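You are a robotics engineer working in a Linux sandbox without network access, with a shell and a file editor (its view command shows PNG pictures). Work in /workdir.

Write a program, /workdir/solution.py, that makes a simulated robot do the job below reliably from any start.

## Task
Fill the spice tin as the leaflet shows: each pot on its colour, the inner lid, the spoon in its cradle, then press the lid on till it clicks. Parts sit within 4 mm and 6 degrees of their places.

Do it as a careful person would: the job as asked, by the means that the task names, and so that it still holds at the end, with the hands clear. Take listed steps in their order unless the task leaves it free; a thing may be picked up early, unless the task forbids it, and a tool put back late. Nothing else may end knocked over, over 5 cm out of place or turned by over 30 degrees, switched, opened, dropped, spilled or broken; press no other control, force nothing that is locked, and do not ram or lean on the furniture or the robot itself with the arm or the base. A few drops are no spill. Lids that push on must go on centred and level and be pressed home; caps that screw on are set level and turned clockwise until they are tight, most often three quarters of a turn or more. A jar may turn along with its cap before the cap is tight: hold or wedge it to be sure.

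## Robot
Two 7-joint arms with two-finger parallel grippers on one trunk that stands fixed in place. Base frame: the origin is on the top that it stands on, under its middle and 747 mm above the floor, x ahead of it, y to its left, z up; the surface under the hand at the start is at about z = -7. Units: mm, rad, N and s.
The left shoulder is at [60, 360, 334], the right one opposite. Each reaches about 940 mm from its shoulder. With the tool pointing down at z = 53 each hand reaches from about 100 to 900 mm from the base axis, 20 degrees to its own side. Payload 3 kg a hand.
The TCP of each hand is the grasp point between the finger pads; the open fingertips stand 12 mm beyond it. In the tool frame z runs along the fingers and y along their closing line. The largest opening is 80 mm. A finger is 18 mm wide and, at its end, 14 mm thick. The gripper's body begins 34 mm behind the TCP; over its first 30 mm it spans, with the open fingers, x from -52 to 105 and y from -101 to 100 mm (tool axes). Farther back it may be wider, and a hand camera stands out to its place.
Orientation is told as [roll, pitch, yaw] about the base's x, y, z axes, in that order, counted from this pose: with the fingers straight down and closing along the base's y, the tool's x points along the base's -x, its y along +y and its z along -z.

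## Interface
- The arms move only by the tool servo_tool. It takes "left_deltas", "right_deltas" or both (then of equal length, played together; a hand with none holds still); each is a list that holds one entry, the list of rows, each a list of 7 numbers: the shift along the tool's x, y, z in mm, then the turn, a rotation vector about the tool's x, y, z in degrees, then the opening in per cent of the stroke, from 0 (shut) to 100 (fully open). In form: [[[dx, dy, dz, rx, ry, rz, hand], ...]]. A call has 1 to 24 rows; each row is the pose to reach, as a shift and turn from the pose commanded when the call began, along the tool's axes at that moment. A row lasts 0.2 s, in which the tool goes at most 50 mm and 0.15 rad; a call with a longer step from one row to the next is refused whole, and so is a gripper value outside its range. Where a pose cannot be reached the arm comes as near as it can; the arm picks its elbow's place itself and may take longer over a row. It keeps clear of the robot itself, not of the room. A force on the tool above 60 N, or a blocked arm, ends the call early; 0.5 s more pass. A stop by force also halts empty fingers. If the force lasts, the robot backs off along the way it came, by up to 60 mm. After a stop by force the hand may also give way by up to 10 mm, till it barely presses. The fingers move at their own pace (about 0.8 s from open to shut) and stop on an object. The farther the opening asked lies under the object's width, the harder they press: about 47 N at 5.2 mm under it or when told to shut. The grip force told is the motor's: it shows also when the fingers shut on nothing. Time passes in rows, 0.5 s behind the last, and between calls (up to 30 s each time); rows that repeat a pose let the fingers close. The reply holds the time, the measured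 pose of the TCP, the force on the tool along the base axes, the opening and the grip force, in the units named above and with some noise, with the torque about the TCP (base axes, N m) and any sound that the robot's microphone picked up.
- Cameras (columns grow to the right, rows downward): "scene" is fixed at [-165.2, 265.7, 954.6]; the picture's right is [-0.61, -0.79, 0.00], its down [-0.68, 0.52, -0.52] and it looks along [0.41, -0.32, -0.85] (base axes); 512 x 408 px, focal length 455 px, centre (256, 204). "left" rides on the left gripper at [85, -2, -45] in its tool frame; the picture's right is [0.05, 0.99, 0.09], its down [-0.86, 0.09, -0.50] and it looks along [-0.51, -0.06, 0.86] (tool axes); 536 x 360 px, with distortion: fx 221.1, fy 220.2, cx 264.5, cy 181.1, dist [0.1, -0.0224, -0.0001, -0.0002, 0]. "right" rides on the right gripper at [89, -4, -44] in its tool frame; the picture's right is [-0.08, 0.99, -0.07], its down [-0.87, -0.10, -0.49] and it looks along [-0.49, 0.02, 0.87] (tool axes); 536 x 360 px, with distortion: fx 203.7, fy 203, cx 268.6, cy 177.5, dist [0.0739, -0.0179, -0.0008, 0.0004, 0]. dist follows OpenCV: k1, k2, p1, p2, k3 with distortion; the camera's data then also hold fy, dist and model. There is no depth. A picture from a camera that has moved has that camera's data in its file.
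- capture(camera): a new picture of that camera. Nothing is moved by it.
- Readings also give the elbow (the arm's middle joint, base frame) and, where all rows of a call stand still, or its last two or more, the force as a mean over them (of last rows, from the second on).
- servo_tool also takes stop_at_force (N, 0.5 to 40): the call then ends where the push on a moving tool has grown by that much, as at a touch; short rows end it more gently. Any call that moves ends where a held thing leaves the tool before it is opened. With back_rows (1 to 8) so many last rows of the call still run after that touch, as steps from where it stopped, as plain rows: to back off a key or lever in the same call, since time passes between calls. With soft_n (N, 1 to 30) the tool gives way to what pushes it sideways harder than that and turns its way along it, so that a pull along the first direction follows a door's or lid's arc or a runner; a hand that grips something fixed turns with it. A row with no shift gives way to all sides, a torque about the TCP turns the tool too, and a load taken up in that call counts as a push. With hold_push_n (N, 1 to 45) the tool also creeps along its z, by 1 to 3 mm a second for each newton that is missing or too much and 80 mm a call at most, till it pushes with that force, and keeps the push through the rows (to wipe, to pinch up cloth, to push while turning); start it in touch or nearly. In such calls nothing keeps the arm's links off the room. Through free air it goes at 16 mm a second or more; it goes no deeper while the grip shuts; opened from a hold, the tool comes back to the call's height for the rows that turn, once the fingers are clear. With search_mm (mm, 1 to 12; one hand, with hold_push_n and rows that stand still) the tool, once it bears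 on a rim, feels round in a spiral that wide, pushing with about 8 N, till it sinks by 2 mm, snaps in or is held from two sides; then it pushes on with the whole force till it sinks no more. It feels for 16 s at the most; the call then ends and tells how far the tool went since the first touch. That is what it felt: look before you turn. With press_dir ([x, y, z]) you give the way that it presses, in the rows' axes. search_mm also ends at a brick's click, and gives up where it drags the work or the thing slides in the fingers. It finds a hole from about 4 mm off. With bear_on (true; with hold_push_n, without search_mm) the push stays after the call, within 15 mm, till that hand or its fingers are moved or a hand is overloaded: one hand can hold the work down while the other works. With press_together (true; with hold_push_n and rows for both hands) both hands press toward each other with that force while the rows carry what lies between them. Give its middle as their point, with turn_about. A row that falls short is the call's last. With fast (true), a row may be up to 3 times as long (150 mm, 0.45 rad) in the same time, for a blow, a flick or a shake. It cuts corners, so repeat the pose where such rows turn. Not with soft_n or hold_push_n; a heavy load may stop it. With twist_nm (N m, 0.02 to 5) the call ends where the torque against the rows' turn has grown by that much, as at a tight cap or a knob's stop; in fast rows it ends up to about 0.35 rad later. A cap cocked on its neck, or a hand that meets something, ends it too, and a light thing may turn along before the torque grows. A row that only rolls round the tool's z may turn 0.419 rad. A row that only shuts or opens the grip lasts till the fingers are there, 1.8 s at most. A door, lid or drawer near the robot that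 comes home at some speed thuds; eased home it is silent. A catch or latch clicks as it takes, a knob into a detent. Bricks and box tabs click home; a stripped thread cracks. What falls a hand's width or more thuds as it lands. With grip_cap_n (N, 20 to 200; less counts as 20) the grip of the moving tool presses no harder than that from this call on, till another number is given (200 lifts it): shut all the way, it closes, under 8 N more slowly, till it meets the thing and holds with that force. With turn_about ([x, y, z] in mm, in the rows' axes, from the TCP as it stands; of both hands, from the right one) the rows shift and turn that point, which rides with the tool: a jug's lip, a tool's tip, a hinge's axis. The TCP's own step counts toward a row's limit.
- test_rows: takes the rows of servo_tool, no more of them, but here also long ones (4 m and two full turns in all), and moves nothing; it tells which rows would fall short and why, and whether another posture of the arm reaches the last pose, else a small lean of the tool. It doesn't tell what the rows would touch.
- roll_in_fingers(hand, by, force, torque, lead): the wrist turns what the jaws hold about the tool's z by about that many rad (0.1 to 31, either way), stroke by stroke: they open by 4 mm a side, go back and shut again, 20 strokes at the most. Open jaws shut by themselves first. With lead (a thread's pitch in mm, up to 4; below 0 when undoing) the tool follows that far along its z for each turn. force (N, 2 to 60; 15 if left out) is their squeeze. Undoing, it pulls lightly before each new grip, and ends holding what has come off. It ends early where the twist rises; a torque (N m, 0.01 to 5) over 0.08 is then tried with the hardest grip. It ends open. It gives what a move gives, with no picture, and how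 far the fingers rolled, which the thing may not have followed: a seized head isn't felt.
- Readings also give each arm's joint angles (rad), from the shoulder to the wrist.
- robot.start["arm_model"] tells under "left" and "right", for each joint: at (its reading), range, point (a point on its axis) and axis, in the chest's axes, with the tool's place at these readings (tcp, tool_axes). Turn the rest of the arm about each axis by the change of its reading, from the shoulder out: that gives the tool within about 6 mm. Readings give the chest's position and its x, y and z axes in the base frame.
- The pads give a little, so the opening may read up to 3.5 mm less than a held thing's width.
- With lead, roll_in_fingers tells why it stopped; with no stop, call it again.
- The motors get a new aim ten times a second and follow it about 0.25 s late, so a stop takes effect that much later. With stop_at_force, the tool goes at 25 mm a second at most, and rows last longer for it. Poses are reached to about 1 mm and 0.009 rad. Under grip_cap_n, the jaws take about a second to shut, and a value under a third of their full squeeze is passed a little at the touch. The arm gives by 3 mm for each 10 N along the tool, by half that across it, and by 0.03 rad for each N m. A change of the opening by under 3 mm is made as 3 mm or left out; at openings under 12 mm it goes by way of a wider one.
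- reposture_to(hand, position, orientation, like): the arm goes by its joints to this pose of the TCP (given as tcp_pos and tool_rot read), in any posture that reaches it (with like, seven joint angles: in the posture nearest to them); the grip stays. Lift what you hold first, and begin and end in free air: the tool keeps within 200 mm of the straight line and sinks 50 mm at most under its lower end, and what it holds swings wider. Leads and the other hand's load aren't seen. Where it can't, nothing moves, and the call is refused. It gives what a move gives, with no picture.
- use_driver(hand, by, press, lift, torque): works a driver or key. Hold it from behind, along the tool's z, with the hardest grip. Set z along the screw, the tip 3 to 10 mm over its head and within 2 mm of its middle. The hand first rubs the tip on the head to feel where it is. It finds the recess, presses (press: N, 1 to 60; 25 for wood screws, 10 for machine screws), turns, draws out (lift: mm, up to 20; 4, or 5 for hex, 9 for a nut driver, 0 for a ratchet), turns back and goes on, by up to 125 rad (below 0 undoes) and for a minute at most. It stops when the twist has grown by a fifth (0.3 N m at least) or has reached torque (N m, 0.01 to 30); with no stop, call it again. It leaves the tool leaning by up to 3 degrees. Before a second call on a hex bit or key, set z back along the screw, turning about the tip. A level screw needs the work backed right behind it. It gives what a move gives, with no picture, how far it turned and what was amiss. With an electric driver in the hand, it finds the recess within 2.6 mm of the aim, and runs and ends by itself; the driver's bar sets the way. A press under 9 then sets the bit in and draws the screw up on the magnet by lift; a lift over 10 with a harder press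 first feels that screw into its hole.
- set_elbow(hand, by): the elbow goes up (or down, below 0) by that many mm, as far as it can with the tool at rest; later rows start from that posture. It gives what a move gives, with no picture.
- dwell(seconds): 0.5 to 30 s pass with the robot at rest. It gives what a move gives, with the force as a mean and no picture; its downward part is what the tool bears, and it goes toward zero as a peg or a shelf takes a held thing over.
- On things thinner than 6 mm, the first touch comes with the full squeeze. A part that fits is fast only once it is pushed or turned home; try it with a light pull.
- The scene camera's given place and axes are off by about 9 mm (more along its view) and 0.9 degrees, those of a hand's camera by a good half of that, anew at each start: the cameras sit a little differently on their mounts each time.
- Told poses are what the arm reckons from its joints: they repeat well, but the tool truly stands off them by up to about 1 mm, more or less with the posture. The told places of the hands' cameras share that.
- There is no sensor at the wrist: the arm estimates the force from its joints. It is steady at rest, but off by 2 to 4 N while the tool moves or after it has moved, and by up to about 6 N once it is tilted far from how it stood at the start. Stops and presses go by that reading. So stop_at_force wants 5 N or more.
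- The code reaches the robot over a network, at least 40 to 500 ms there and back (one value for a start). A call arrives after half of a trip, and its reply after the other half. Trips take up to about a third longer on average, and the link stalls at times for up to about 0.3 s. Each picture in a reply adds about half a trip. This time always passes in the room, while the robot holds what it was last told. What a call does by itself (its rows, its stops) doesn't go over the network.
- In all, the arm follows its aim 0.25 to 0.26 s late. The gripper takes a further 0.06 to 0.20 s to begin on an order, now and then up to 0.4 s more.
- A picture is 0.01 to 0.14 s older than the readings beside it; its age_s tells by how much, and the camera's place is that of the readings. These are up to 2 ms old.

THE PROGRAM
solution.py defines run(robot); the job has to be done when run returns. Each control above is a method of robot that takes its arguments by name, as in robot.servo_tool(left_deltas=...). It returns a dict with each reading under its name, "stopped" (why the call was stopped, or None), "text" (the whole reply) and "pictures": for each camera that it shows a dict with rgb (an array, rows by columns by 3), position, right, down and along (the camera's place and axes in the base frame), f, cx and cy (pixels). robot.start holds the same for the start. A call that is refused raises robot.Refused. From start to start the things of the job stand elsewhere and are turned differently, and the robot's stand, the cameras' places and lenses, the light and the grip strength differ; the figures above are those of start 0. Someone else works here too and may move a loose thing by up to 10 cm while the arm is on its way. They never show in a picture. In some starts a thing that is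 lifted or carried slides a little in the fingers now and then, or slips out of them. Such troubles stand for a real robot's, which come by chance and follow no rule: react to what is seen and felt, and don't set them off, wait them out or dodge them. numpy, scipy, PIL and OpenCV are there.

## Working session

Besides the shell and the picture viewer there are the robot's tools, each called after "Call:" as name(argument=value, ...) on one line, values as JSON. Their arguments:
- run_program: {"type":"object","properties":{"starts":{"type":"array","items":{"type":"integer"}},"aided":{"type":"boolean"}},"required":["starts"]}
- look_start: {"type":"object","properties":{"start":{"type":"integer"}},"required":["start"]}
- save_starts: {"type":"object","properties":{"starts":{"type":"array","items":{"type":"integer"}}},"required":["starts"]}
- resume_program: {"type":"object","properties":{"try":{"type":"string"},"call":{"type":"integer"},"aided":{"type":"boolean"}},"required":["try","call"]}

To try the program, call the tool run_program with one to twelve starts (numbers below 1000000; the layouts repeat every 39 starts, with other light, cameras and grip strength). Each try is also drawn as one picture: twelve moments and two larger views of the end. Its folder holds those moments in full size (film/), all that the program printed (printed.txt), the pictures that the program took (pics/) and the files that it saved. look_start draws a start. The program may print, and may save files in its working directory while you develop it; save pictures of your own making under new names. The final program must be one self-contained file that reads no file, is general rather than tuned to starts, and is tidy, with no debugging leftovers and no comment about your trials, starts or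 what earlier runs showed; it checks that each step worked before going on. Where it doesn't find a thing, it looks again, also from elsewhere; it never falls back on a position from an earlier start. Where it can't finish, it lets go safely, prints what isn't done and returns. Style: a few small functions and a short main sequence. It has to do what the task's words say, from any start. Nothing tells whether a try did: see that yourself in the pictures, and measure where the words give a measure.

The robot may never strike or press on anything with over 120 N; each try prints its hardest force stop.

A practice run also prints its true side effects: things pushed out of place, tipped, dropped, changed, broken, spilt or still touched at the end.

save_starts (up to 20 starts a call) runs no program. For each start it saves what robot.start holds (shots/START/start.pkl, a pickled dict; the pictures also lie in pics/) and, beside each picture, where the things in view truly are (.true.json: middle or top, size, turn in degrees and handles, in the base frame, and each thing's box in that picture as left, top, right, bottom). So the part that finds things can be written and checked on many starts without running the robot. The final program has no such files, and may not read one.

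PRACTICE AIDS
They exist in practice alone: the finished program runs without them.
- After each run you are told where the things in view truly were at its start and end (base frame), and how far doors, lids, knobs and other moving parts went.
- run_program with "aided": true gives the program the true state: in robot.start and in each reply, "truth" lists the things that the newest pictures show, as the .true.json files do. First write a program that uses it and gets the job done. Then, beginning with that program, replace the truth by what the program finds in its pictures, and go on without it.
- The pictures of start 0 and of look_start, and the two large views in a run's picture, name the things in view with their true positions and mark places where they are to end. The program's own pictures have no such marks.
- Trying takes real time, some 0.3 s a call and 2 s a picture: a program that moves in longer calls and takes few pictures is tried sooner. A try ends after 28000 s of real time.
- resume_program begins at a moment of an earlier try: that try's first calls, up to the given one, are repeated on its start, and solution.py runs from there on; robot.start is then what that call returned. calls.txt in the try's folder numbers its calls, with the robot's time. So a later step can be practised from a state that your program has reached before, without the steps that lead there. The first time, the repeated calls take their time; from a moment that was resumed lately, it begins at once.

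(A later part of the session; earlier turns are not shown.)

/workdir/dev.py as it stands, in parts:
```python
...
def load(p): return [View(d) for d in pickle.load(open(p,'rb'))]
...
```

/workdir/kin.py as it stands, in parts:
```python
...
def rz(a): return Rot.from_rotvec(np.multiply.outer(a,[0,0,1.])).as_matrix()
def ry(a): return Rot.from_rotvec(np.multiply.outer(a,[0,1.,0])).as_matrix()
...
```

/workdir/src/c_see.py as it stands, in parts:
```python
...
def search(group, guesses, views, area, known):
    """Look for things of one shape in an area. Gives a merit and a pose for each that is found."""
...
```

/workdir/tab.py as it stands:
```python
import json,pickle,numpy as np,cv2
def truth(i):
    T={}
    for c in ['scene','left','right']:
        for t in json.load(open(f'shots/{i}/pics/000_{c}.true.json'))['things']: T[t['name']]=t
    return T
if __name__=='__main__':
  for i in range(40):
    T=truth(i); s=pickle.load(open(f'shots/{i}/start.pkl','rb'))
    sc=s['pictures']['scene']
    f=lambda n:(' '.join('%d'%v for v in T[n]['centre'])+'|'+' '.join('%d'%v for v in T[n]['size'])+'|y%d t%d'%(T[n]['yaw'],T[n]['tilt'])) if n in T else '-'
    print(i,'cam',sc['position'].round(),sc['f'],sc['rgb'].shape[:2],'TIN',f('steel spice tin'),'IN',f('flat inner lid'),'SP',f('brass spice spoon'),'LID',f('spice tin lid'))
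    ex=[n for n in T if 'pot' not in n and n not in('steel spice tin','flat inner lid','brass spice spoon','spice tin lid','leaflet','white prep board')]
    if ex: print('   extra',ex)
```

```bash
cd /workdir && ls runs && grep -h -B3 -A3 "left the tool" runs/01[3-5]_start*/log.txt | cut -c1-260 | head -70; cat lg.py; cat ed.py; cat dv.py
```

```text
002_start1
004_start0
005_start0
006_start0
006_start21
006_start39
007_start0
008_start21
009_start21
010_start0
010_start21
011_start21
011_start35
011_start8
012_start21
013_start27
013_start35
013_start37
014_start0
014_start27
014_start35
015_start27
015_start35
015_start4
 108.8   track #16 ok sc0.84 mm0.14 purple pot c[351.1 686.9  33.9] yaw0.0 tilt0.0 ERR [-0.9 -0.1 -0.1] ttilt 0 (0.1s)
 112.7      servo l [351.5 687.8  58.6] rot [ 0. 10. 15.] F [0.6 1.  0.5] w 32.8 q [-0.3  0.3 -0.4  2.5  0.1  0.5 -0.6] 
 114.5      servo l [351.1 688.2  58.5] rot [ 0. 10. 15.] F [1.1 0.5 0.1] w 15.6 q [-0.3  0.3 -0.4  2.5  0.1  0.5 -0.6] 
 116.0      servo l [351.8 688.4 119.2] rot [ 0. 10. 15.] F [ 1.1 -0.3 -0.9] w 0.0 q [-0.3  0.2 -0.5  2.5 -0.   0.6 -0.5] stopped in row 4 (left hand): the held thing left the tool; the commanded pose is now the measured one
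 116.0 TROUBLE the left arm stopped: stopped in row 4 (left hand): the held thing left the tool; the commanded pose is now the measured one
 117.3      servo l [351.6 688.3 119.5] rot [ 0. 10. 15.] F [ 0.9 -0.1 -0.8] w 0.0 q [-0.3  0.2 -0.5  2.5 -0.   0.6 -0.5] 
 119.0      servo l [351.6 688.3 119.4] rot [ 0. 10. 15.] F [ 0.9 -0.1 -0.8] w 20.0 q [-0.3  0.2 -0.5  2.5 -0.   0.6 -0.5] 
 120.1      servo l [355.7 689.2 143.8] rot [ 0. 10. 15.] F [-0.1  0.3 -0.4] w 20.0 q [-0.3  0.1 -0.5  2.5 -0.1  0.7 -0.5] 
--
 108.6      servo l [402.5 203.2  54.8] rot [ -0.   0. -90.] F [ 0.5 -0.9  0.4] w 32.8 q [ 0.3  0.2  0.1  2.8 -0.2  0.2 -1. ] 
 110.0      servo l [402.4 203.1  54.8] rot [ -0.   0. -90.] F [ 0.3 -0.8  0.5] w 16.2 q [ 0.3  0.2  0.1  2.8 -0.2  0.2 -1. ] 
 111.8      servo l [401.9 202.8 154.9] rot [ -0.   0. -90.] F [-0.2 -1.3 -1.9] w 16.2 q [ 0.2 -0.2  0.2  2.8  0.1  0.5 -1.2] 
 114.7      servo l [319.1 -72.9 155.1] rot [  0.   0. -95.] F [-0.6 -0.5  0.6] w 0.0 q [ 0.5  0.2  0.5  2.4 -0.2  0.6 -0.5] stopped in row 12 (left hand): the held thing left the tool; the commanded pose is now the measured one
 114.7 TROUBLE the left arm stopped: stopped in row 12 (left hand): the held thing left the tool; the commanded pose is now the measured one
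 115.8      servo l [319.2 -72.9 155.1] rot [  0.   0. -95.] F [-0.8 -0.5  0.6] w 0.0 q [ 0.5  0.2  0.5  2.4 -0.2  0.6 -0.5] 
 117.2      servo l [319.2 -72.8 155. ] rot [  0.   0. -95.] F [-0.9 -0.5  0.6] w 20.1 q [ 0.5  0.2  0.5  2.4 -0.2  0.6 -0.5] 
 118.1      servo l [318.9 -72.8 180.3] rot [  0.   0. -95.] F [ 0.6 -1.   0.8] w 20.1 q [ 0.5  0.1  0.5  2.4 -0.1  0.7 -0.5] 
#!/usr/bin/env python3
"""compact summary of dev logs"""
import sys,re,glob,numpy as np
for d in sorted(sum((glob.glob(f'/workdir/runs/{a}*') for a in sys.argv[1:]),[])):
    print('==',d.split('/')[-1]); line=''; errs=[]; tests=0
    for l in open(d+'/log.txt'):
        w=l.split()
        if not w: continue
        if 'PUT' in l: print(line); line='%s %s:'%(w[0][:-2],w[2]); continue
        m=re.search(r'ERR \[([^]]*)\]',l); e=np.abs(np.array(m.group(1).split(),float)).max() if m else 0
        if ' test ' in l: tests+=1; continue
        if tests and w[1] not in('servo',): line+=' t%d'%tests; tests=0
        if 'measure' in l: line+=' %s/%s'%(w[2],w[3])
        elif w[0]=='found':
            if e>2.5 or 'MISSING' in l: line+=' ['+' '.join(w[1:])+']'
        elif ' track' in l:
            m=re.search(r'track( held)? #(\d+) (\w+) sc(\S+) mm(\S+) (\w+)',l); h,n,ok,sc,mm,nm=m.groups()
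            tl=re.search(r' tilt(\S+).*ttilt (\d+)',l); dt=abs(float(tl.group(1))-float(tl.group(2))) if tl else 0
            if ok=='LOST' and sc=='0.00': line+=' -'
            elif ok=='LOST' or e>2 or float(sc)<.55 or float(mm)>.42 or dt>3: line+=' {#%s %s%s %s sc%s mm%s e%.1f dt%.0f}'%(n,nm,h or '',ok,sc,mm,e,dt)
        elif 'SEEK' in l: line+=' <'+re.sub(r'\s+',' ',l.strip())+'>'
        elif ' move ' in l and 'TROUBLE' not in l: line+=' '+(w[2][0].upper() if 'STOP' not in l else ' '.join(w[2:-1]))
        elif ' lower' in l: line+=' %s%s'%('dz' if w[2]=='ok' else 'JAM',w[4])
        elif 'seated?' in l:
            v=np.array(re.search(r'\[([^]]*)\]',l).group(1).split(),float)
            if v[0]<30: line+=' %s%.1f/%.1f'%('=' if w[2]=='True' else 'NOT',*v)
        elif 'TROUBLE' in l or 'REFUSED' in l: line+=' !!'+' '.join(w)[:150]+'!!'
        elif len(w)>1 and w[1]=='repos': line+=' ~'
        elif 'heard' in l: line+=' ('+re.search(r'heard: [^|]*',l).group(0).strip()+')'
        elif 'END' in l: line+=' END '+w[0]+' cpu '+w[3][:4]
        elif len(w)>1 and w[1] not in('servo','FOUND','ok'): line+='\n'+l.rstrip()
    print(line)
def sub(f,a,b):
    f='/workdir/src/'+f+'.py'; s=open(f).read(); assert s.count(a)==1,(f,a,s.count(a)); open(f,'w').write(s.replace(a,b))
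def func(f,name,new):
    """replace a def (top level or method) by new text"""
    import re
    f='/workdir/src/'+f+'.py'; L=open(f).read().split('\n')
    i=[k for k,l in enumerate(L) if re.match(r'\s*def '+name+r'\(',l)]; assert len(i)==1,(name,i); i=i[0]
    ind=len(L[i])-len(L[i].lstrip()); j=i+1
    while j<len(L) and (not L[j].strip() or len(L[j])-len(L[j].lstrip())>ind): j+=1
    while not L[j-1].strip(): j-=1
    if not new:
        while j<len(L) and not L[j].strip(): j+=1
    L[i:j]=new.strip('\n').split('\n') if new else []; open(f,'w').write('\n'.join(L))
"""offline helpers built on the real source"""
import pickle,time,glob,json,sys,os
for f in sorted(glob.glob('/workdir/src/[a-h]_*.py')): exec(compile(open(f).read(),f,'exec'))
np.set_printoptions(precision=2,suppress=True,linewidth=200)
class FakeArm:
    def __init__(s,side): s.side=side; s.camera_fix=np.eye(4); s.white=np.full(3,170.)
def loadshots(p):
    arms={s:FakeArm(s) for s in ('left','right')}; V=[]; T={}
    for d in pickle.load(open(p,'rb')):
        if d['rgb'].ndim<3: d['rgb']=cv2.imdecode(d['rgb'],1); arms[d['side']].camera_fix=d['fix']; arms[d['side']].white=d['white']
        a=arms[d['side']]; a.pose=d['tool']; a.opening=d['opening']; v=View(a,d); v.tag=d['tag']; v.d=d; v.truth={t['name']:t for t in d['truth'] or []}; V.append(v); T.update(v.truth)
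    return arms,V,T
def draw(v,things,k=2,covers=()):
    img=cv2.resize(np.uint8(v.rgb[...,::-1]),None,fx=k,fy=k,interpolation=cv2.INTER_CUBIC)
    for t in things:
        P=apply(t.frame,silhouette(t.shape,apply(inv(t.frame),v.pose[:3,3]))[0]); P=P[visible(v,P,[t,*covers])]
        for u in (v.pixels(apply(inv(v.pose),P))+.5)*k-.5: cv2.circle(img,(int(u[0]*16),int(u[1]*16)),12,(0,255,0),-1,cv2.LINE_AA,4)
    return img
def desc(t): return '%s c%s foot%.1f yaw%.1f tilt%.1f'%(t.name[:8],apply(t.pose,np.array([0,0,t.height/2])).round(1),t.pose[2,3],np.degrees(heading(t.pose)),np.degrees(np.arccos(min(1,t.pose[2,2]))))
SH={'tin':TIN,'inner lid':INNER_LID,'spoon':SPOON,'lid':LID}
TN={'tin':'steel spice tin','lid':'spice tin lid','inner lid':'flat inner lid','spoon':'brass spice spoon'}
def world(v):
    """bench-like state as it was when the picture was taken"""
    d=v.d; v.arm.camera_fix=d['fix']; v.arm.white=d['white']
    b=Bench.__new__(Bench); W=dict(zip('purple orange yellow red green black blue'.split(),WELLS))
    col={'tin':None,'inner lid':POT_COLOURS['black'],'spoon':BRASS,'lid':WALNUT}; st={'tin':None,'inner lid':shift(z=LEDGE),'spoon':CRADLE,'lid':shift(z=LID_SEAT)}
    for c in W: col[c+' pot']=POT_COLOURS[c]; st[c+' pot']=shift(*W[c],FLOOR)
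    b.T={n:Thing(n,SH.get(n,POT),d['scale'],p,col[n],st[n]) for n,p in d['things'].items()}
    b.tin=b.T['tin']; b.parts=[t for n,t in b.T.items() if n!='tin']; b.seated=[b.T[n] for n in d['seated']]; b.layout=d['layout']
    b.arm=v.arm; v.arm.look=lambda:v; v.arm.load=None; b.dead_ends=[]
    return b
def tru(v,n): return v.truth.get(TN.get(n,n.replace(' pot',' spice pot')))
def crop(v,t,covers,size=360,marks=True):
    u=v.pixels(apply(inv(v.pose),t.corners)); c=(u.min(0)+u.max(0))/2; h=(u.max(0)-u.min(0)).max()*.62; k=size/(2*h)
    img=cv2.warpAffine(np.uint8(np.clip(v.rgb[...,::-1]/255,0,1)**.7*255),np.array([[k,0,-k*(c[0]-h)],[0,k,-k*(c[1]-h)]]),(size,size),flags=cv2.INTER_CUBIC)
    P=apply(t.frame,silhouette(t.shape,apply(inv(t.frame),v.pose[:3,3]))[0]); P=P[visible(v,P,[t,*covers])]
    for p in (v.pixels(apply(inv(v.pose),P))-c+h)*k if marks else []: cv2.circle(img,(int(p[0]*16),int(p[1]*16)),16,(0,255,0),-1,cv2.LINE_AA,4)
    return img
def sheet(tiles,n,f='/workdir/tmp/a.png'):
    tiles=list(tiles)
    while len(tiles)%n: tiles.append(0*tiles[0])
    cv2.imwrite(f,np.vstack([np.hstack(tiles[k:k+n]) for k in range(0,len(tiles),n)]))
```

```bash
cd /workdir && ./lg.py 015 | cut -c1-1200; grep -n "spoon" runs/015_start35/log.txt | cut -c1-170 | head -40
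```

```text
== 015_start27
 ~ ~ ~ s1.049/sc0.81 ~ t1 ~ ~ s1.053/sc0.78
74 purple: L l/[351.8 the/left {#18 purple LOST sc0.06 mm-1.00 e60.6 dt0} {#19 purple LOST sc0.26 mm-1.00 e60.6 dt0} <132.5 SEEK #21 True purple pot c[352.3 687.7 34.1] yaw0.0 tilt0.0 ERR [-0.7 -0.3 0.1] ttilt 0 (1.0s)> L dz0.4 =0.9/0.0
163 red: L dz0.2 =0.9/0.0
193 yellow: L dz0.8 =0.6/0.0
225 orange: L dz0.5 =0.4/0.0
258 green: L dz0.0 {#46 green ok sc0.64 mm0.50 e0.9 dt0} =0.3/0.0
290 blue: left STOPOVER [323.4 108.6 6. ] dz0.7 R ~ ~ t17 dz1.1 =0.6/0.0
373 black: L t1 ~ ~ dz0.8 {#61 black LOST sc0.45 mm-1.00 e1.1 dt0} {#61 black LOST sc0.44 mm-1.00 e1.1 dt0} {#62 black LOST sc0.45 mm-1.00 e1.1 dt0} <425.9 SEEK #64 True black pot c[249.3 460.8 38.5] yaw0.0 tilt0.0 ERR [-0.7 -1.2 -0.5] ttilt 0 (7.0s)> =1.4/0.0 =0.7/0.0 =0.7/0.0 =1.5/0.0 =1.5/0.0 =1.2/0.0 =1.2/0.0 =0.7/0.0 =0.7/0.0 {#65 green LOST sc0.48 mm-1.00 e1.1 dt0}
437 green: {#67 green ok sc0.51 mm0.24 e0.9 dt0} =0.4/0.0 =0.4/0.0 =0.7/0.0 =0.7/0.0 =1.7/0.0 =1.7/0.0
440 inner: L {#69 inner ok sc0.71 mm0.13 e2.2 dt1} dz-0.1 =1.5/0.4
481 spoon: R ~ ~ dz3.2 =0.7/0.0 =1.9/0.0 =1.9/0.0 =1.4/0.3 =1.4/0.3
523 lid: R r/[234.8 the/right r/[236.7 the/right r/[237.9 the/right the/right the/right the/right the/right the/right the/right the/right the/lid the/right the/right END 544.0 cpu 48.2
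== 015_start35
 ~ ~ ~ s0.955/sc0.78 ~ t1 ~ ~ s0.950/sc0.85
78 purple: L dz2.0 =0.6/0.0
135 red: left STOPOVER [229.6 588.2 9. ] dz3.9 {#24 red ok sc0.78 mm0.08 e0.8 dt4} L dz0.2 =0.7/0.0
202 yellow: L dz0.5 =0.4/0.0
234 orange: L dz0.2 =0.4/0.0
267 green: L dz-0.1 {#44 green ok sc0.54 mm0.29 e0.9 dt0} =0.8/0.0
304 blue: L dz0.8 =0.3/0.0
338 black: L dz0.8 =0.4/0.0 {#55 purple ok sc0.67 mm0.16 e1.6 dt5} =1.4/4.6 =1.4/4.6 =0.2/0.0 =0.2/0.0 =0.3/0.0 =0.3/0.0 =0.3/0.0 =0.3/0.0 {#55 green ok sc0.64 mm0.10 e1.3 dt3} =1.7/3.3 =1.7/3.3 =0.4/0.0 =0.4/0.0 =0.1/0.0 =0.1/0.0
376 inner: R ~ ~ dz0.6 =0.8/1.0
422 spoon: right STOPOVER [402.1 31.9 9. ] {#62 spoon ok sc0.66 mm0.10 e1.7 dt3} dz1.6 R {#67 spoon ok sc0.75 mm0.15 e4.3 dt3} {#68 spoon ok sc0.75 mm0.16 e4.3 dt0} !!494.1 TROUBLE the right arm stopped: out of reach!! {#71 spoon ok sc0.69 mm0.13 e2.3 dt0} - R t1 ~ t1 !!524.8 TROUBLE the right arm can't move the spoon!! {#74 spoon ok sc0.64 mm0.20 e2.4 dt0} L ~ ~ {#75 spoon ok sc0.72 mm0.16 e6.6 dt4} {#76 spoon ok sc0.65 mm0.18 e6.6 dt0} !!553.4 TROUBLE the fingers met something at the spoon!! {#78 spoon ok sc0.69 mm0.21 e6.7 dt0} - L {#80 spoon ok sc0.77 mm0.17 e6.7 dt0} {#81 spoon ok sc0.74 mm0.19 e5.1 dt3} !!582.3 TROUBLE the fingers met something at the spoon!! {#83 spoon ok sc0.65 mm0.17 e5.1 dt0} - L {#85 spoon ok sc0.74 mm0.20 e5.2 dt0} {#86 spoon ok sc0.77 mm0.23 e5.1 dt4} !!610.7 TROUBLE the fingers met something at the spoon!! {#88 spoon ok sc0.68 mm0.18 e5.2 dt0} - L {#90 spoon ok sc0.76 mm0.16 e5.2 dt0} {#91 spoon ok sc0.78 mm0.21 e3.8 dt2} {#92 spoon held ok sc0.65 mm0.00 e4.2 dt5} dz2.9 {#94 tin ok sc0.50 mm0.00 e0.1 dt0} =1.8/3.8 =2.2/1.5 =2.2/1.5 =1.3/3.4 =1.3/3.4
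668 lid: L dz1.0 (heard: snap) =1.4/0.0 =1.6/0.0 =1.6/0.0 END 711.6 cpu 62.9
== 015_start4
 ~ ~ ~ s1.084/sc0.86 ~ ~ ~ s1.083/sc0.79
72 purple: L l/[319.1 the/left {#20 purple LOST sc0.23 mm-1.00 e95.0 dt90} {#21 purple LOST sc0.14 mm-1.00 e95.0 dt90} <128.4 SEEK #23 False purple pot c[319.3 -72.8 131. ] yaw-94.9 tilt0.3 ERR [12.3 83.2 95. ] ttilt 90 (10.0s)> ~ ~ <178.5 SEEK #34 False purple pot c[319.3 -72.8 131. ] yaw-94.9 tilt0.3 ERR [12.3 83.2 95. ] ttilt 90 (15.7s)> !!178.5 TROUBLE the purple pot is nowhere to be seen!! - {#37 purple LOST sc0.22 mm-1.00 e95.0 dt90} <209.2 SEEK #39 False purple pot c[319.3 -72.8 131. ] yaw-94.9 tilt0.3 ERR [12.3 83.2 95. ] ttilt 90 (9.0s)> ~ ~ ~ ~ <262.0 SEEK #50 False purple pot c[319.3 -72.8 131. ] yaw-94.9 tilt0.3 ERR [12.3 83.2 95. ] ttilt 90 (14.9s)> !!262.0 TROUBLE the purple pot is nowhere to be seen!! - {#53 purple LOST sc0.12 mm-1.00 e95.0 dt90} <292.0 SEEK #55 False purple pot c[319.3 -72.8 131. ] yaw-94.9 tilt0.3 ERR [12.3 83.2 95. ] ttilt 90 (9.9s)> ~ ~ ~ ~ <347.0 SEEK #66 False purple pot c[319.3 -72.8 131. ] yaw-94.9 tilt0.3 ERR [12.3 83.2 95. ] ttilt 90 (16.9s)> !!347.0 TROUBLE the purple pot is nowhere to be seen!! - {#69 purple LOST sc0.12 mm-1.00 e95.0 dt90} <379.0 SEEK #71 True purple pot c[312.1 -97.6 0.4] yaw0.0 tilt0.3 ERR [ 5.1 58.4 -35.6] ttilt 90 (9.
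38:         found spoon c[217.7 150.3  19.6] yaw104.4 tilt0.0 ERR [0.7 0.3 0.6] dyaw 0.4 ttilt 0
277: 422.7 PUT spoon
281: 431.5   track #62 ok sc0.66 mm0.10 spoon c[216.7 151.7  17.4] yaw104.5 tilt3.2 ERR [-0.3  1.7 -1.6] dyaw 0.5 ttilt 0 (0.0s)
284: 438.7   track #63 ok sc0.71 mm0.14 spoon c[217.  150.6  20.3] yaw104.4 tilt2.5 ERR [-0.   0.6  1.3] dyaw 0.4 ttilt 0 (0.1s)
289: 449.0   track held #64 ok sc0.70 mm0.00 spoon c[402.4  32.9 133.5] yaw91.4 tilt0.0 ERR [ 0.4 -0.1  0.5] dyaw 0.4 ttilt 3 (0.0s)
296: 462.9   track #66 ok sc0.65 mm0.14 spoon c[402.7  32.6  12.8] yaw91.7 tilt0.0 ERR [ 0.7  1.6 -0.2] dyaw -0.3 ttilt 0 (0.1s)
301: 465.9   track #67 ok sc0.75 mm0.15 spoon c[402.6  32.2   8.7] yaw92.5 tilt3.4 ERR [ 0.6  1.2 -4.3] dyaw 0.5 ttilt 0 (0.0s)
304: 473.6   track #68 ok sc0.75 mm0.16 spoon c[402.7  32.2   8.7] yaw92.4 tilt0.0 ERR [ 0.7  1.2 -4.3] dyaw 0.4 ttilt 0 (0.1s)
311: 488.8   track held #69 ok sc0.62 mm0.00 spoon c[249.7 350.6 131.4] yaw-87.9 tilt0.0 ERR [ 1.7  0.6 -1.6] dyaw 1.1 ttilt 1 (0.0s)
323: 515.4   track #71 ok sc0.69 mm0.13 spoon c[401.8  31.8  10.7] yaw92.7 tilt0.0 ERR [-1.2  0.8 -2.3] dyaw 0.7 ttilt 0 (0.0s)
333: 524.8 TROUBLE the right arm can't move the spoon
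336: 527.9   track #74 ok sc0.64 mm0.20 spoon c[402.4  33.   10.6] yaw92.7 tilt0.0 ERR [-0.6  2.  -2.4] dyaw 0.7 ttilt 0 (0.0s)
343: 542.4   track #75 ok sc0.72 mm0.16 spoon c[404.5  31.5   6.4] yaw92.3 tilt3.8 ERR [ 1.5  0.5 -6.6] dyaw 0.3 ttilt 0 (0.0s)
346: 550.2   track #76 ok sc0.65 mm0.18 spoon c[403.9  29.9   6.4] yaw91.5 tilt0.0 ERR [ 0.9 -1.1 -6.6] dyaw -0.5 ttilt 0 (0.1s)
348: 553.4 TROUBLE the fingers met something at the spoon
351: 556.8   track #78 ok sc0.69 mm0.21 spoon c[404.5  31.1   6.3] yaw92.0 tilt0.0 ERR [ 1.5  0.1 -6.7] dyaw 0.0 ttilt 0 (0.0s)
358: 571.1   track #80 ok sc0.77 mm0.17 spoon c[404.8  31.7   6.3] yaw92.4 tilt0.0 ERR [ 1.8  0.7 -6.7] dyaw 0.4 ttilt 0 (0.0s)
361: 579.1   track #81 ok sc0.74 mm0.19 spoon c[404.4  30.6   7.9] yaw91.8 tilt3.2 ERR [ 1.4 -0.4 -5.1] dyaw -0.2 ttilt 0 (0.1s)
363: 582.3 TROUBLE the fingers met something at the spoon
366: 585.7   track #83 ok sc0.65 mm0.17 spoon c[404.7  31.1   7.9] yaw92.0 tilt0.0 ERR [ 1.7  0.1 -5.1] dyaw -0.0 ttilt 0 (0.0s)
373: 599.7   track #85 ok sc0.74 mm0.20 spoon c[404.5  31.6   7.8] yaw92.3 tilt0.0 ERR [ 1.5  0.6 -5.2] dyaw 0.3 ttilt 0 (0.0s)
376: 607.7   track #86 ok sc0.77 mm0.23 spoon c[404.   30.2   7.9] yaw91.8 tilt4.4 ERR [ 1.  -0.8 -5.1] dyaw -0.2 ttilt 0 (0.1s)
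378: 610.7 TROUBLE the fingers met something at the spoon
381: 614.2   track #88 ok sc0.68 mm0.18 spoon c[404.4  31.    7.8] yaw92.1 tilt0.0 ERR [ 1.4  0.  -5.2] dyaw 0.1 ttilt 0 (0.0s)
388: 628.8   track #90 ok sc0.76 mm0.16 spoon c[404.6  31.6   7.8] yaw92.4 tilt0.0 ERR [ 1.6  0.6 -5.2] dyaw 0.4 ttilt 0 (0.0s)
391: 636.8   track #91 ok sc0.78 mm0.21 spoon c[404.1  30.6   9.2] yaw92.1 tilt2.4 ERR [ 1.1 -0.4 -3.8] dyaw 0.1 ttilt 0 (0.1s)
398: 652.1   track held #92 ok sc0.65 mm0.00 spoon c[250.7 352.  127.8] yaw-89.3 tilt6.7 ERR [ 0.7  2.  -4.2] dyaw 1.7 ttilt 2 (0.0s)
405: 662.7   track #94 ok sc0.55 mm0.22 spoon c[248.5 349.8  75.5] yaw-93.9 tilt0.0 ERR [-1.5  0.8  0.5] dyaw -1.9 ttilt 0 (0.1s)
413: 668.8   track #95 ok sc0.55 mm0.17 spoon c[248.9 350.1  75.4] yaw-93.5 tilt0.0 ERR [-1.1  1.1  0.4] dyaw -1.5 ttilt 0 (0.0s)
414: 668.8 ok spoon
```

```bash
cd /workdir && cat tmp/t9.py tmp/reg.py tmp/t4.py; python3 - <<'E'
import json,glob
t=json.load(open(glob.glob('shots/35/pics/*scene.true.json')[0] if glob.glob('shots/35/pics/*scene.true.json') else glob.glob('shots/35/**/*.true.json',recursive=True)[0]))
for x in (t if isinstance(t,list) else t['things']): print({k:v for k,v in x.items() if k!='box'})
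E
```

```text
import sys; sys.path.insert(0,'/workdir')
from dv import *
tiles=[]
arms,V,T=loadshots(f'runs/{sys.argv[1]}/shots.pkl'); name=sys.argv[2]
for i in map(int,sys.argv[3:]):
    v=V[i]; b=world(V[min(i+1,len(V)-1)]); sp=b.T[name]; t=tru(v,name) or tru(V[i+1],name)
    tp=sp.at(shift(*t['centre'])@turn(z=np.radians(t['yaw']))@shift(z=-sp.height/2))
    print(i,t['centre'],t['size'],t['yaw'],t['tilt'],desc(sp),b.tin.pose[2,3].round(1))
    im=crop(v,tp,[],300,False); cv2.putText(im,str(i),(3,18),0,.6,(0,0,255),2); tiles.append(im)
sheet(tiles,4)
"""single-view fits started at the truth: bias per shape"""
import sys; sys.path.insert(0,'/workdir')
import dv
from dv import *
def cases(pats):
    C=[]
    for d in sorted(sum((glob.glob(f'/workdir/runs/{p}*') for p in pats),[])):
        arms,V,T=loadshots(d+'/shots.pkl'); seen=set()
        for l in open(d+'/log.txt'):
            m=re.search(r'track( held)? #(\d+) ok sc\S+ mm\S+ (.*?) c\[',l)
            if not m or m.groups() in seen: continue
            seen.add(m.groups()); v=V[int(m[2])]; t=tru(v,m[3])
            if not t or t['tilt']>0: continue
            C.append((d[-11:],int(m[2]),v,m[3],t,bool(m[1])))
    return C
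def setup(c):
    d,i,v,n,t,held=c; b=world(v); th=b.T[n]
    update(b,th,shift(*t['centre'])@turn(z=np.radians(t['yaw']))@shift(z=-th.height/2))
    kind=(n[-3:] if 'pot' in n else n)+(' held' if held else ' in' if n!='tin' and norm((th.middle-b.tin.middle)[:2])<90 else '')+(' %d'%(len(b.seated)//4) if n=='tin' else '')
    return b,th,kind
def stats(C,label):
    R={}
    for c in C:
        b,th,kind=setup(c); v=c[2]; m,cov=model_of(b,th)
        f,sc=dv.fit(m,[v],cov,LOOSE,3); e=f.middle-m.middle; ray=unit(m.middle-v.pose[:3,3])
        R.setdefault(kind,[]).append((e@ray,norm(e-ray*(e@ray)),f.offset(m.pose)[1],sc))
    print(label)
    for k in sorted(R): r=np.array(R[k]); print('   %-14s n%3d depth %5.1f +-%4.1f  lat %.1f ang %.1f (max %4.1f) sc %.2f (min %.2f)'%(k,len(r),np.median(r[:,0]),r[:,0].std(),np.median(r[:,1]),np.median(r[:,2]),r[:,2].max(),r[:,3].mean(),r[:,3].min()))
if __name__=='__main__':
    C=cases(sys.argv[1:]); stats(C,'now')
import sys; sys.path.insert(0,'/workdir')
from dv import *
from tab import truth
class Rb: pass
def mkbench(i):
    T=truth(i)
    if 'steel spice tin' not in T: return None
    r=Rb(); r.start=pickle.load(open(f'shots/{i}/start.pkl','rb')); b=Bench(r)
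    t=T['steel spice tin']; s=t['size'][0]/200
    def P(t,h): return shift(*t['centre'][:2],t['centre'][2]-t['size'][2]/2)@turn(z=np.radians(t['yaw']))
    b.tin=Thing('tin',TIN,s,P(t,0)); b.layout=b.tin.pose
    W=dict(zip('purple orange yellow red green black blue'.split(),WELLS))
    for n,tn,S,seat in [(c,c+' spice pot',POT,shift(*W[c],4)) for c in POT_COLOURS]+[('inner','flat inner lid',INNER_LID,shift(z=60)),('spoon','brass spice spoon',SPOON,CRADLE),('lid','spice tin lid',LID,shift(z=64))]:
        if tn in T: b.parts.append(Thing(n,S,s,P(T[tn],0),None,seat))
    return b
if __name__=='__main__':
  for i in range(39):
    b=mkbench(i)
    if not b: continue
    out=[]; t0=time.time(); b.arm=b.arms[0]
    for p in b.parts:
        a=best_arm(b,p,b.goal(p))
        if a is None:
            try: st=stopover(b,p); out.append(p.name[:3]+':RELAY')
            except Trouble: out.append(p.name[:3]+':NONE')
        else:
            c,tk,lv=b.options(a,p,b.goal(p))[0]; b.arm=a
            out.append('%s:%s%d/%d'%(p.name[:3],a.side[0].upper(),c,round(np.degrees(np.arcsin(lv[2,0])))))
        p.pose=b.goal(p)
    print(i,b.tin.pose[:2,3].round(),' '.join(out),round(time.time()-t0,1))
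{'name': 'yellow spice pot', 'centre': [429.0, 369.0, 34.0], 'size': [52.0, 52.0, 50.0], 'yaw': -5.0, 'tilt': 0, 'foot_top_z': [9.0, 59.0]}
{'name': 'red spice pot', 'centre': [136.0, 506.0, 29.0], 'size': [52.0, 52.0, 50.0], 'yaw': 70.0, 'tilt': 17, 'foot_top_z': [-5.0, 63.0]}
{'name': 'green spice pot', 'centre': [329.0, 748.0, 23.0], 'size': [52.0, 52.0, 50.0], 'yaw': 133.0, 'tilt': 0, 'foot_top_z': [-2.0, 48.0]}
{'name': 'black spice pot', 'centre': [293.0, 612.0, 34.0], 'size': [52.0, 52.0, 50.0], 'yaw': -57.0, 'tilt': 0, 'foot_top_z': [9.0, 59.0]}
{'name': 'blue spice pot', 'centre': [175.0, 651.0, 34.0], 'size': [52.0, 52.0, 50.0], 'yaw': 174.0, 'tilt': 0, 'foot_top_z': [9.0, 59.0]}
{'name': 'orange spice pot', 'centre': [358.0, 543.0, 34.0], 'size': [52.0, 52.0, 50.0], 'yaw': -36.0, 'tilt': 0, 'foot_top_z': [9.0, 59.0]}
{'name': 'purple spice pot', 'centre': [439.0, 630.0, 34.0], 'size': [52.0, 52.0, 50.0], 'yaw': -146.0, 'tilt': 0, 'foot_top_z': [9.0, 59.0]}
{'name': 'flat inner lid', 'centre': [398.0, 135.0, 18.0], 'size': [181.0, 181.0, 18.0], 'yaw': -168.0, 'tilt': 0, 'foot_top_z': [9.0, 27.0]}
{'name': 'brass spice spoon', 'centre': [217.0, 150.0, 19.0], 'size': [83.0, 23.0, 8.0], 'yaw': 104.0, 'tilt': 0, 'foot_top_z': [16.0, 23.0]}
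{'name': 'spice tin lid', 'centre': [211.0, -100.0, 27.0], 'size': [198.0, 198.0, 42.0], 'yaw': 109.0, 'tilt': 5, 'foot_top_z': [-5.0, 60.0]}
{'name': 'steel spice tin', 'centre': [295.0, 349.0, 44.0], 'size': [189.0, 189.0, 70.0], 'yaw': -89.0, 'tilt': 0, 'foot_top_z': [9.0, 79.0]}
{'name': 'leaflet', 'centre': [609.0, 294.0, 130.0], 'size': [420.0, 193.0, 265.0], 'yaw': -87.0, 'tilt': 0, 'foot_top_z': [-2.0, 263.0]}
{'name': 'white prep board', 'centre': [325.0, 274.0, 7.0], 'size': [828.0, 328.0, 18.0], 'yaw': -89.0, 'tilt': 0, 'foot_top_z': [-2.0, 16.0]}
```

```bash
cd /workdir && awk '$1>480' runs/015_start27/log.txt | grep -v found | cut -c1-250 | head -40; cat kin.py | head -60
```

```text
 480.2      servo l [313.7 437.2 113.2] rot [-1. 24. 41.] F [ 0.6  0.3 -0.9] w 26.8 q [ 0.7 -0.3 -1.2  2.9 -0.2  0.8  0.5] 
 481.6      servo l [313.9 437.2 155.5] rot [-1. 23. 41.] F [ 0.7  1.1 -1. ] w 26.8 q [ 0.5 -0.5 -1.   2.9 -0.3  1.   0.6] 
 481.6   track #73 ok sc0.61 mm0.07 inner lid c[306.4 430.1  78.4] yaw-90.3 tilt0.0 ERR [-0.6  0.1 -0.6] dyaw -0.3 ttilt 0 (0.1s)
 481.6   track #73 ok sc0.83 mm0.00 tin c[306.2 428.6  44.9] yaw-90.7 tilt0.0 ERR [-0.8 -0.4 -0.1] dyaw 0.3 ttilt 0 (0.4s)
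 481.6   seated? True [1.5 0.4] (0.0s)
 481.6 PUT spoon
 481.6   seated? False [220.2   0. ] (0.0s)
 481.6   move right (0.0s)
 484.3      servo l [314.8 437.5 319.7] rot [-1. 23. 41.] F [-0.7  0.1 -1.3] w 26.8 q [ 0.4 -0.8 -0.7  2.7 -0.2  1.5  0.7] 
 486.7      repos l [430.3 780.4 319.6] rot [-0.  0. 49.] F [ 0.9  0.  -0.1] w 26.8 q [ 0.3  0.1 -1.2  2.   0.1  1.1 -0.1] 
 489.8      repos r [188.1 102.8 319.7] rot [-0. -0. 89.] F [ 0.7 -0.7  1. ] w 24.4 q [ 1.3 -0.2  0.   2.3  0.   1.  -0.3] 
 492.1      servo r [220.6 220.2 154.6] rot [  0. -10.  89.] F [1.8 0.1 0. ] w 41.6 q [ 1.3  0.3  0.   2.1  0.1  0.5 -0.3] 
 492.1   track #74 ok sc0.83 mm0.10 spoon c[222.1 223.   16.7] yaw-90.3 tilt2.6 ERR [ 0.1  2.  -0.3] dyaw 0.7 ttilt 0 (0.1s)
 494.9      servo r [222.3 223.5 155. ] rot [ 0. -8. 90.] F [ 1.2  1.3 -0.4] w 41.6 q [ 1.3  0.4  0.   2.1  0.1  0.5 -0.3] 
 499.4      servo r [222.1 218.9  60.1] rot [ 1. -7. 90.] F [0.5 0.6 1.4] w 41.6 q [ 1.3  0.6  0.   2.1  0.1  0.4 -0.3] 
 499.4   track #75 ok sc0.82 mm0.09 spoon c[222.  222.3  16.9] yaw-90.6 tilt0.0 ERR [-0.   1.3 -0.1] dyaw 0.4 ttilt 0 (0.1s)
 502.3      servo r [222.1 222.2  29.2] rot [  0. -10.  89.] F [ 0.9 -0.8  1.9] w 41.6 q [ 1.3  0.6  0.   2.1  0.1  0.2 -0.3] 
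 504.0      servo r [222.4 222.7  29.2] rot [  0. -10.  89.] F [ 1.3 -0.7  2.3] w 10.9 q [ 1.3  0.6  0.   2.1  0.1  0.2 -0.3] 
 506.2      servo r [222.2 221.9 154.8] rot [  0. -10.  89.] F [-1.2  1.2  0.8] w 10.9 q [ 1.3  0.4  0.   2.1  0.1  0.5 -0.3] 
 510.1      servo r [254.5 430.  156.2] rot [  0. -10.  89.] F [0.7 0.8 1.8] w 10.9 q [ 0.9  1.1  0.7  1.  -0.7  1.   0. ] 
 510.1   track #76 ok sc0.75 mm0.00 tin c[307.  428.7  44.9] yaw-90.3 tilt0.0 ERR [-0.  -0.3 -0.1] dyaw 0.7 ttilt 0 (0.2s)
 510.1   track held #76 ok sc0.65 mm0.00 spoon c[255.4 431.1 144.4] yaw-90.5 tilt0.0 ERR [0.4 0.1 0.4] dyaw -0.5 ttilt 0 (0.0s)
 513.3      servo r [256.2 427.8 108.6] rot [ -0. -10.  90.] F [0.4 0.7 1.6] w 10.9 q [ 1.   1.2  0.7  1.  -0.7  1.  -0. ] 
 516.3      servo r [255.5 428.   94.7] rot [ -0. -10.  89.] F [-0.9 -0.1  1.7] w 10.9 q [ 1.   1.2  0.6  1.  -0.7  1.   0. ] stopped in row 11 (right hand): TOUCH
 516.3   lower ok dz 3.2 (0.0s)
 517.8      servo r [255.6 428.   94.8] rot [ -0. -10.  89.] F [-0.5  0.1  1.5] w 19.8 q [ 1.   1.2  0.6  1.  -0.7  1.   0. ] 
 518.9      servo r [254.9 423.1 118.6] rot [ -0. -10.  89.] F [ 0.6 -0.2  0.7] w 20.0 q [ 0.9  1.1  0.7  1.1 -0.7  1.   0. ] 
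 520.4      servo r [256.  423.7 155.5] rot [ -0. -10.  89.] F [0.1 0.5 1.7] w 20.0 q [ 0.9  1.1  0.7  1.1 -0.6  1.   0. ] 
 520.4   track #78 ok sc0.75 mm0.09 spoon c[255.2 429.2  79.8] yaw-90.3 tilt0.0 ERR [ 0.2 -0.8 -0.2] dyaw -0.3 ttilt 0 (0.1s)
 520.4   track #78 ok sc0.74 mm0.00 tin c[306.2 429.4  44.9] yaw-90.3 tilt0.0 ERR [-0.8  0.4 -0.1] dyaw 0.7 ttilt 0 (0.4s)
 520.4   seated? True [0.7 0. ] (0.0s)
 523.5      servo r [302.4 353.5 225.8] rot [ 0. -9. 88.] F [-0.3  1.7  2. ] w 20.0 q [ 0.7  0.8  0.7  1.4 -0.6  1.  -0. ] 
 523.5   track #79 ok sc0.83 mm0.06 inner lid c[305.8 431.2  78.2] yaw-90.3 tilt0.0 ERR [-0.2  1.2 -0.8] dyaw -0.3 ttilt 0 (0.1s)
 523.5 ok inner lid
 523.5   seated? True [1.9 0. ] (0.0s)
 523.5   seated? True [1.9 0. ] (0.0s)
 523.5   track #79 ok sc0.57 mm0.06 spoon c[255.1 428.4  79.8] yaw-90.0 tilt0.0 ERR [ 0.1 -1.6 -0.2] dyaw -0.0 ttilt 0 (0.0s)
 523.5 ok spoon
 523.5   seated? True [1.4 0.3] (0.0s)
 523.5   seated? True [1.4 0.3] (0.0s)
import numpy as np
from scipy.spatial.transform import Rotation as Rot
DOWN = np.diag([-1.0, 1.0, -1.0])
RANGE=np.array([[-2.86234, 2.86234], [-1.72788, 1.72788], [-2.86234, 2.86234], [0.10472, 3.03687], [-2.86234, 2.86234], [-0.57596, 3.12414], [-3.64774, 2.07694]])
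def rz(a): return Rot.from_rotvec(np.multiply.outer(a,[0,0,1.])).as_matrix()
def ry(a): return Rot.from_rotvec(np.multiply.outer(a,[0,1.,0])).as_matrix()
A=np.array([82.5,0,316.]);B=np.array([-82.5,0,384.]);C=np.array([-88.,0,207.]);S=np.array([60.,-360,334]);M=np.diag([1.,-1,1])
def fk(side,q):
    R3=rz(q[0])@ry(q[1])@rz(q[2]);E=S+R3@A;R4=R3@ry(q[3]);W=E+R4@B;R6=R4@rz(q[4])@ry(q[5]);p=W+R6@C;R=R6@rz(q[6])
    return (p,R) if side=='right' else (M@p,M@R@M)
def ik(side,p,R,n=240):
    if side=='left': p,R=M@p,M@R@M
    q7=np.tile(np.linspace(*RANGE[6],n),2); flip=np.repeat([0,1],n)
    R6=R@rz(-q7); v=p-R6@C-S
    la,lb=np.linalg.norm(A),np.linalg.norm(B)
    with np.errstate(invalid='ignore'):
        q4=np.arccos(((v*v).sum(1)-la*la-lb*lb)/(2*la*lb))+np.arctan2(A[0],A[2])-np.arctan2(B[0],B[2])
        ux=A[0]*np.cos(q4)-A[2]*np.sin(q4)+B[0]; uz=A[0]*np.sin(q4)+A[2]*np.cos(q4)+B[2]
        v6=np.einsum('nji,nj->ni',R6,v)
        q5=np.arcsin(-v6[:,1]/ux)
    q5=np.where(flip,np.sign(q5)*np.pi-q5,q5)
    q6=np.arctan2(ux*np.cos(q5),uz)-np.arctan2(v6[:,0],v6[:,2]); q6=(q6+1.5)%(2*np.pi)-1.5
    ok=np.isfinite(q6)
    if not ok.any(): return np.zeros((0,7))
    q4,q5,q6,q7,R6=q4[ok],q5[ok],q6[ok],q7[ok],R6[ok]
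    e=Rot.from_matrix(R6@ry(-q6)@rz(-q5)@ry(-q4)).as_euler('ZYZ')
    e2=np.c_[e[:,0]-np.sign(e[:,0])*np.pi,-e[:,1],e[:,2]-np.sign(e[:,2])*np.pi]
    t=np.c_[q4,q5,q6,q7]
    return np.r_[np.c_[e,t],np.c_[e2,t]]
def margin(q): return np.minimum(q-RANGE[:,0],RANGE[:,1]-q).min(-1)
```

```bash
cd /workdir && awk '$1>523.4' runs/015_start27/log.txt | grep -v found | cut -c1-250 | sed -n 8,24p; cat > tmp/elb.py <<'E'
import sys,re,glob; sys.path.insert(0,'/workdir')
from kin import *
for d in sorted(sum((glob.glob(f'/workdir/runs/{a}*') for a in sys.argv[1:]),[])):
    out={'l':[], 'r':[]}
    for l in open(d+'/log.txt'):
        m=re.search(r'(servo|repos|set_e) ([lr]) .* q \[([^]]*)\]',l)
        if m:
            q=np.array(m[3].split(),float); E=rz(q[0])@ry(q[1])@rz(q[2])@A; out[m[2]].append(E)
    print(d[-12:],*[(s,'out %d back %d low %d'%(-np.array(v)[:,1].min(),-np.array(v)[:,0].min(),np.array(v)[:,2].min())) for s,v in out.items() if v])
E
python3 tmp/elb.py 01
```

```text
 523.5   seated? True [1.4 0.3] (0.0s)
 523.5   seated? True [1.4 0.3] (0.0s)
 523.5 PUT lid
 523.5   seated? False [471.2   6. ] (0.0s)
 523.5   move right (0.1s)
 526.1      servo r [303.2 354.1 224.9] rot [ 0. -9. 88.] F [0.3 2.4 2. ] w 20.0 q [ 0.7  0.8  0.7  1.4 -0.6  1.  -0. ] 
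 526.1   track #80 ok sc0.74 mm0.00 tin c[306.4 428.7  44.9] yaw-90.5 tilt0.0 ERR [-0.6 -0.3 -0.1] dyaw 0.5 ttilt 0 (0.2s)
 531.5      servo r [234.8 -29.3 156.8] rot [ -6. -18. 151.] F [1.2 0.9 1.9] w 47.8 q [-1.   0.6  1.7  2.8 -0.6  0.5 -1.3] the right forearm leant on something, up to 40 N | stops so far: 1 | stopped in row 13 (right hand): the arm was blocked (forea
 531.5 TROUBLE the right arm stopped: stopped in row 13 (right hand): the arm was blocked (forearm on something outside); the commanded pose is now the measured one
 533.5      servo r [236.7 -31.1 165.7] rot [ -6. -18. 151.] F [-0.1  0.7  2.1] w 47.8 q [-1.   0.6  1.8  2.8 -0.5  0.5 -1.4] the right forearm leant on something, up to 51 N | stops so far: 2 | stopped in row 2 (right hand): the arm was blocked (for
 533.5 TROUBLE the right arm stopped: stopped in row 2 (right hand): the arm was blocked (forearm on something outside); the commanded pose is now the measured one
 534.6      servo r [237.9 -32.7 174.7] rot [ -6. -17. 151.] F [ 0.5 -0.1  1.8] w 47.8 q [-1.1  0.6  1.9  2.8 -0.5  0.5 -1.4] the right forearm leant on something, up to 44 N | stops so far: 3 | stopped in row 2 (right hand): the arm was blocked (for
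 534.6 TROUBLE the right arm stopped: stopped in row 2 (right hand): the arm was blocked (forearm on something outside); the commanded pose is now the measured one
 535.6      servo r [236.7 -32.6 175.5] rot [ -6. -17. 152.] F [1.4 0.3 1.4] w 47.8 q [-1.1  0.6  1.9  2.8 -0.5  0.5 -1.4] the right forearm leant on something, up to 54 N | hardest press of base, trunk or arm so far: 49 N | stops so far: 4 | stopped
 535.6 TROUBLE the right arm stopped: stopped in row 2 (right hand): the arm was blocked (forearm on something outside); the commanded pose is now the measured one
 536.6      servo r [235.8 -32.4 176. ] rot [ -6. -17. 152.] F [1.2 0.2 2.1] w 47.8 q [-1.1  0.6  1.9  2.8 -0.5  0.5 -1.4] the right forearm leant on something, up to 56 N | hardest press of base, trunk or arm so far: 50 N | stops so far: 5 | stopped
 536.6 TROUBLE the right arm stopped: stopped in row 2 (right hand): the arm was blocked (forearm on something outside); the commanded pose is now the measured one
s/010_start0 ('l', 'out 94 back 109 low 259') ('r', 'out 94 back 101 low 297')
/010_start21 ('l', 'out 94 back 109 low 258') ('r', 'out 94 back 182 low 101')
/011_start21 ('l', 'out 94 back 109 low 47') ('r', 'out 202 back 109 low 132')
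/011_start35 ('l', 'out 94 back 173 low 274') ('r', 'out 33 back -48 low 237')
s/011_start8 ('l', 'out 94 back 101 low 277') ('r', 'out 94 back 87 low 69')
/012_start21 ('l', 'out -6 back 12 low 307') ('r', 'out 59 back 60 low 277')
/013_start27 ('l', 'out 7 back 79 low 306') ('r', 'out 15 back 78 low 161')
/013_start35 ('l', 'out 31 back 78 low 306') ('r', 'out 15 back 78 low 237')
/013_start37 ('l', 'out 25 back 79 low 160') ('r', 'out 89 back 112 low 216')
s/014_start0 ('l', 'out 32 back 81 low 132') ('r', 'out 95 back 112 low 215')
/014_start27 ('l', 'out 55 back 79 low 306') ('r', 'out 15 back 78 low 136')
/014_start35 ('l', 'out 40 back 78 low 305') ('r', 'out 15 back 78 low 136')
/015_start27 ('l', 'out 192 back 231 low 156') ('r', 'out 103 back 78 low 41')
/015_start35 ('l', 'out 69 back 269 low 27') ('r', 'out 15 back 78 low 102')
s/015_start4 ('l', 'out 32 back 81 low 261') ('r', 'out 77 back 112 low 293')
```

```bash
cd /workdir && cat > tmp/elb2.py <<'E'
import sys,re,glob; sys.path.insert(0,'/workdir')
from kin import *
for d in sys.argv[1:]:
    last=None; out=''
    for l in open('runs/'+d+'/log.txt'):
        m=re.search(r'(servo|repos|set_e) ([lr]) \[([^]]*)\].* q \[([^]]*)\]',l)
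        if m:
            q=np.array(m[4].split(),float); R3=rz(q[0])@ry(q[1])@rz(q[2]); E=R3@A; W=E+R3@ry(q[3])@B; w=W/np.linalg.norm(W)
            e=E-w*(E@w); up=np.array([0,0,1])-w*w[2]; up/=np.linalg.norm(up); sw=np.degrees(np.arctan2(np.cross(up,e)@w,up@e))
            k=(m[2],round(sw/10))
            if k!=last: out+=' %s:%s%s%d(r%d)'%(l.split()[0][:-2],m[2],'~'*(m[1]!='servo'),sw,np.hypot(*W[:2]))
            last=k
    print(d,out)
E
python3 tmp/elb2.py 015_start27 015_start35
```

```text
015_start27  1:r0(r486) 5:l-10(r310) 7:l2(r454) 16:r~0(r294) 31:l~-5(r474) 36:r17(r671) 45:r30(r656) 48:r5(r465) 52:r~0(r294) 55:l~0(r294) 65:l9(r366) 68:l4(r273) 108:l-8(r380) 120:l-2(r382) 132:l5(r381) 136:l-3(r381) 142:l-8(r380) 149:l-3(r381) 152:l21(r218) 156:l10(r222) 161:l16(r222) 163:l31(r219) 166:l11(r351) 173:l19(r382) 179:l5(r350) 181:l19(r286) 186:l-11(r288) 193:l-26(r286) 198:l-4(r320) 204:l6(r351) 210:l-4(r320) 214:l-31(r255) 218:l-17(r253) 225:l-31(r255) 239:l-38(r540) 242:l-32(r542) 246:l-39(r220) 251:l-28(r222) 254:l-23(r253) 256:l-28(r256) 258:l-39(r220) 262:l-25(r440) 265:l-20(r439) 268:l-28(r468) 282:l-17(r255) 285:l-11(r253) 288:l-17(r255) 290:l-34(r251) 294:l-23(r254) 300:l-5(r255) 303:l10(r249) 307:l-24(r255) 311:l-39(r319) 316:l-33(r351) 319:l-37(r347) 321:l-32(r349) 326:l-50(r334) 330:l~-5(r474) 334:r~-1(r391) 347:r5(r467) 361:r15(r702) 373:r14(r699) 379:r~0(r294) 383:l~0(r391) 403:l24(r220) 410:l11(r221) 413:l21(r223) 414:l31(r219) 417:l39(r229) 425:l24(r253) 437:l30(r265) 449:l14(r288) 457:l-25(r314) 460:l-36(r308) 463:l14(r288) 469:l20(r287) 471:l27(r250) 474:l15(r257) 477:l11(r256) 480:l15(r257) 484:l33(r266) 486:l~-5(r474) 489:r~0(r391) 510:r35(r693) 516:r31(r691) 518:r35(r683) 523:r27(r638)
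015_start35  1:r2(r613) 6:l3(r305) 18:r~0(r294) 33:l~-11(r479) 37:r17(r671) 46:r30(r656) 49:r5(r478) 53:r~0(r294) 56:l~0(r294) 66:l9(r366) 70:l2(r248) 113:l-8(r439) 120:l-4(r438) 146:l-61(r224) 156:l-72(r223) 163:l-78(r375) 169:l-71(r407) 222:l-61(r256) 232:l-51(r286) 234:l-56(r287) 238:l-45(r288) 248:l-42(r307) 251:l-45(r289) 255:l-56(r224) 259:l-53(r212) 267:l-61(r224) 273:l-49(r381) 284:l-42(r356) 288:l-50(r349) 292:l-56(r224) 296:l-53(r212) 304:l-57(r224) 309:l-51(r288) 327:l-55(r254) 331:l-51(r255) 338:l-55(r254) 344:l-51(r352) 373:l-55(r254) 378:l-66(r279) 383:l~-11(r479) 386:r~-1(r391) 411:r12(r656) 431:r3(r440) 438:r5(r463) 441:r2(r462) 486:r13(r520) 488:r21(r542) 492:r14(r539) 502:r-6(r518) 521:r7(r657) 524:r~0(r391) 538:l~-18(r365) 542:l2(r352) 550:l10(r375) 556:l0(r321) 562:l-11(r252) 571:l2(r352) 579:l10(r375) 585:l0(r321) 590:l-11(r252) 599:l2(r352) 607:l10(r375) 614:l2(r352) 619:l-11(r252) 628:l3(r352) 636:l10(r375) 644:l3(r352) 649:l-32(r257) 652:l-76(r220) 668:l-58(r268) 676:l-37(r492) 686:l-32(r487) 696:l-23(r224) 709:l-35(r257)
```

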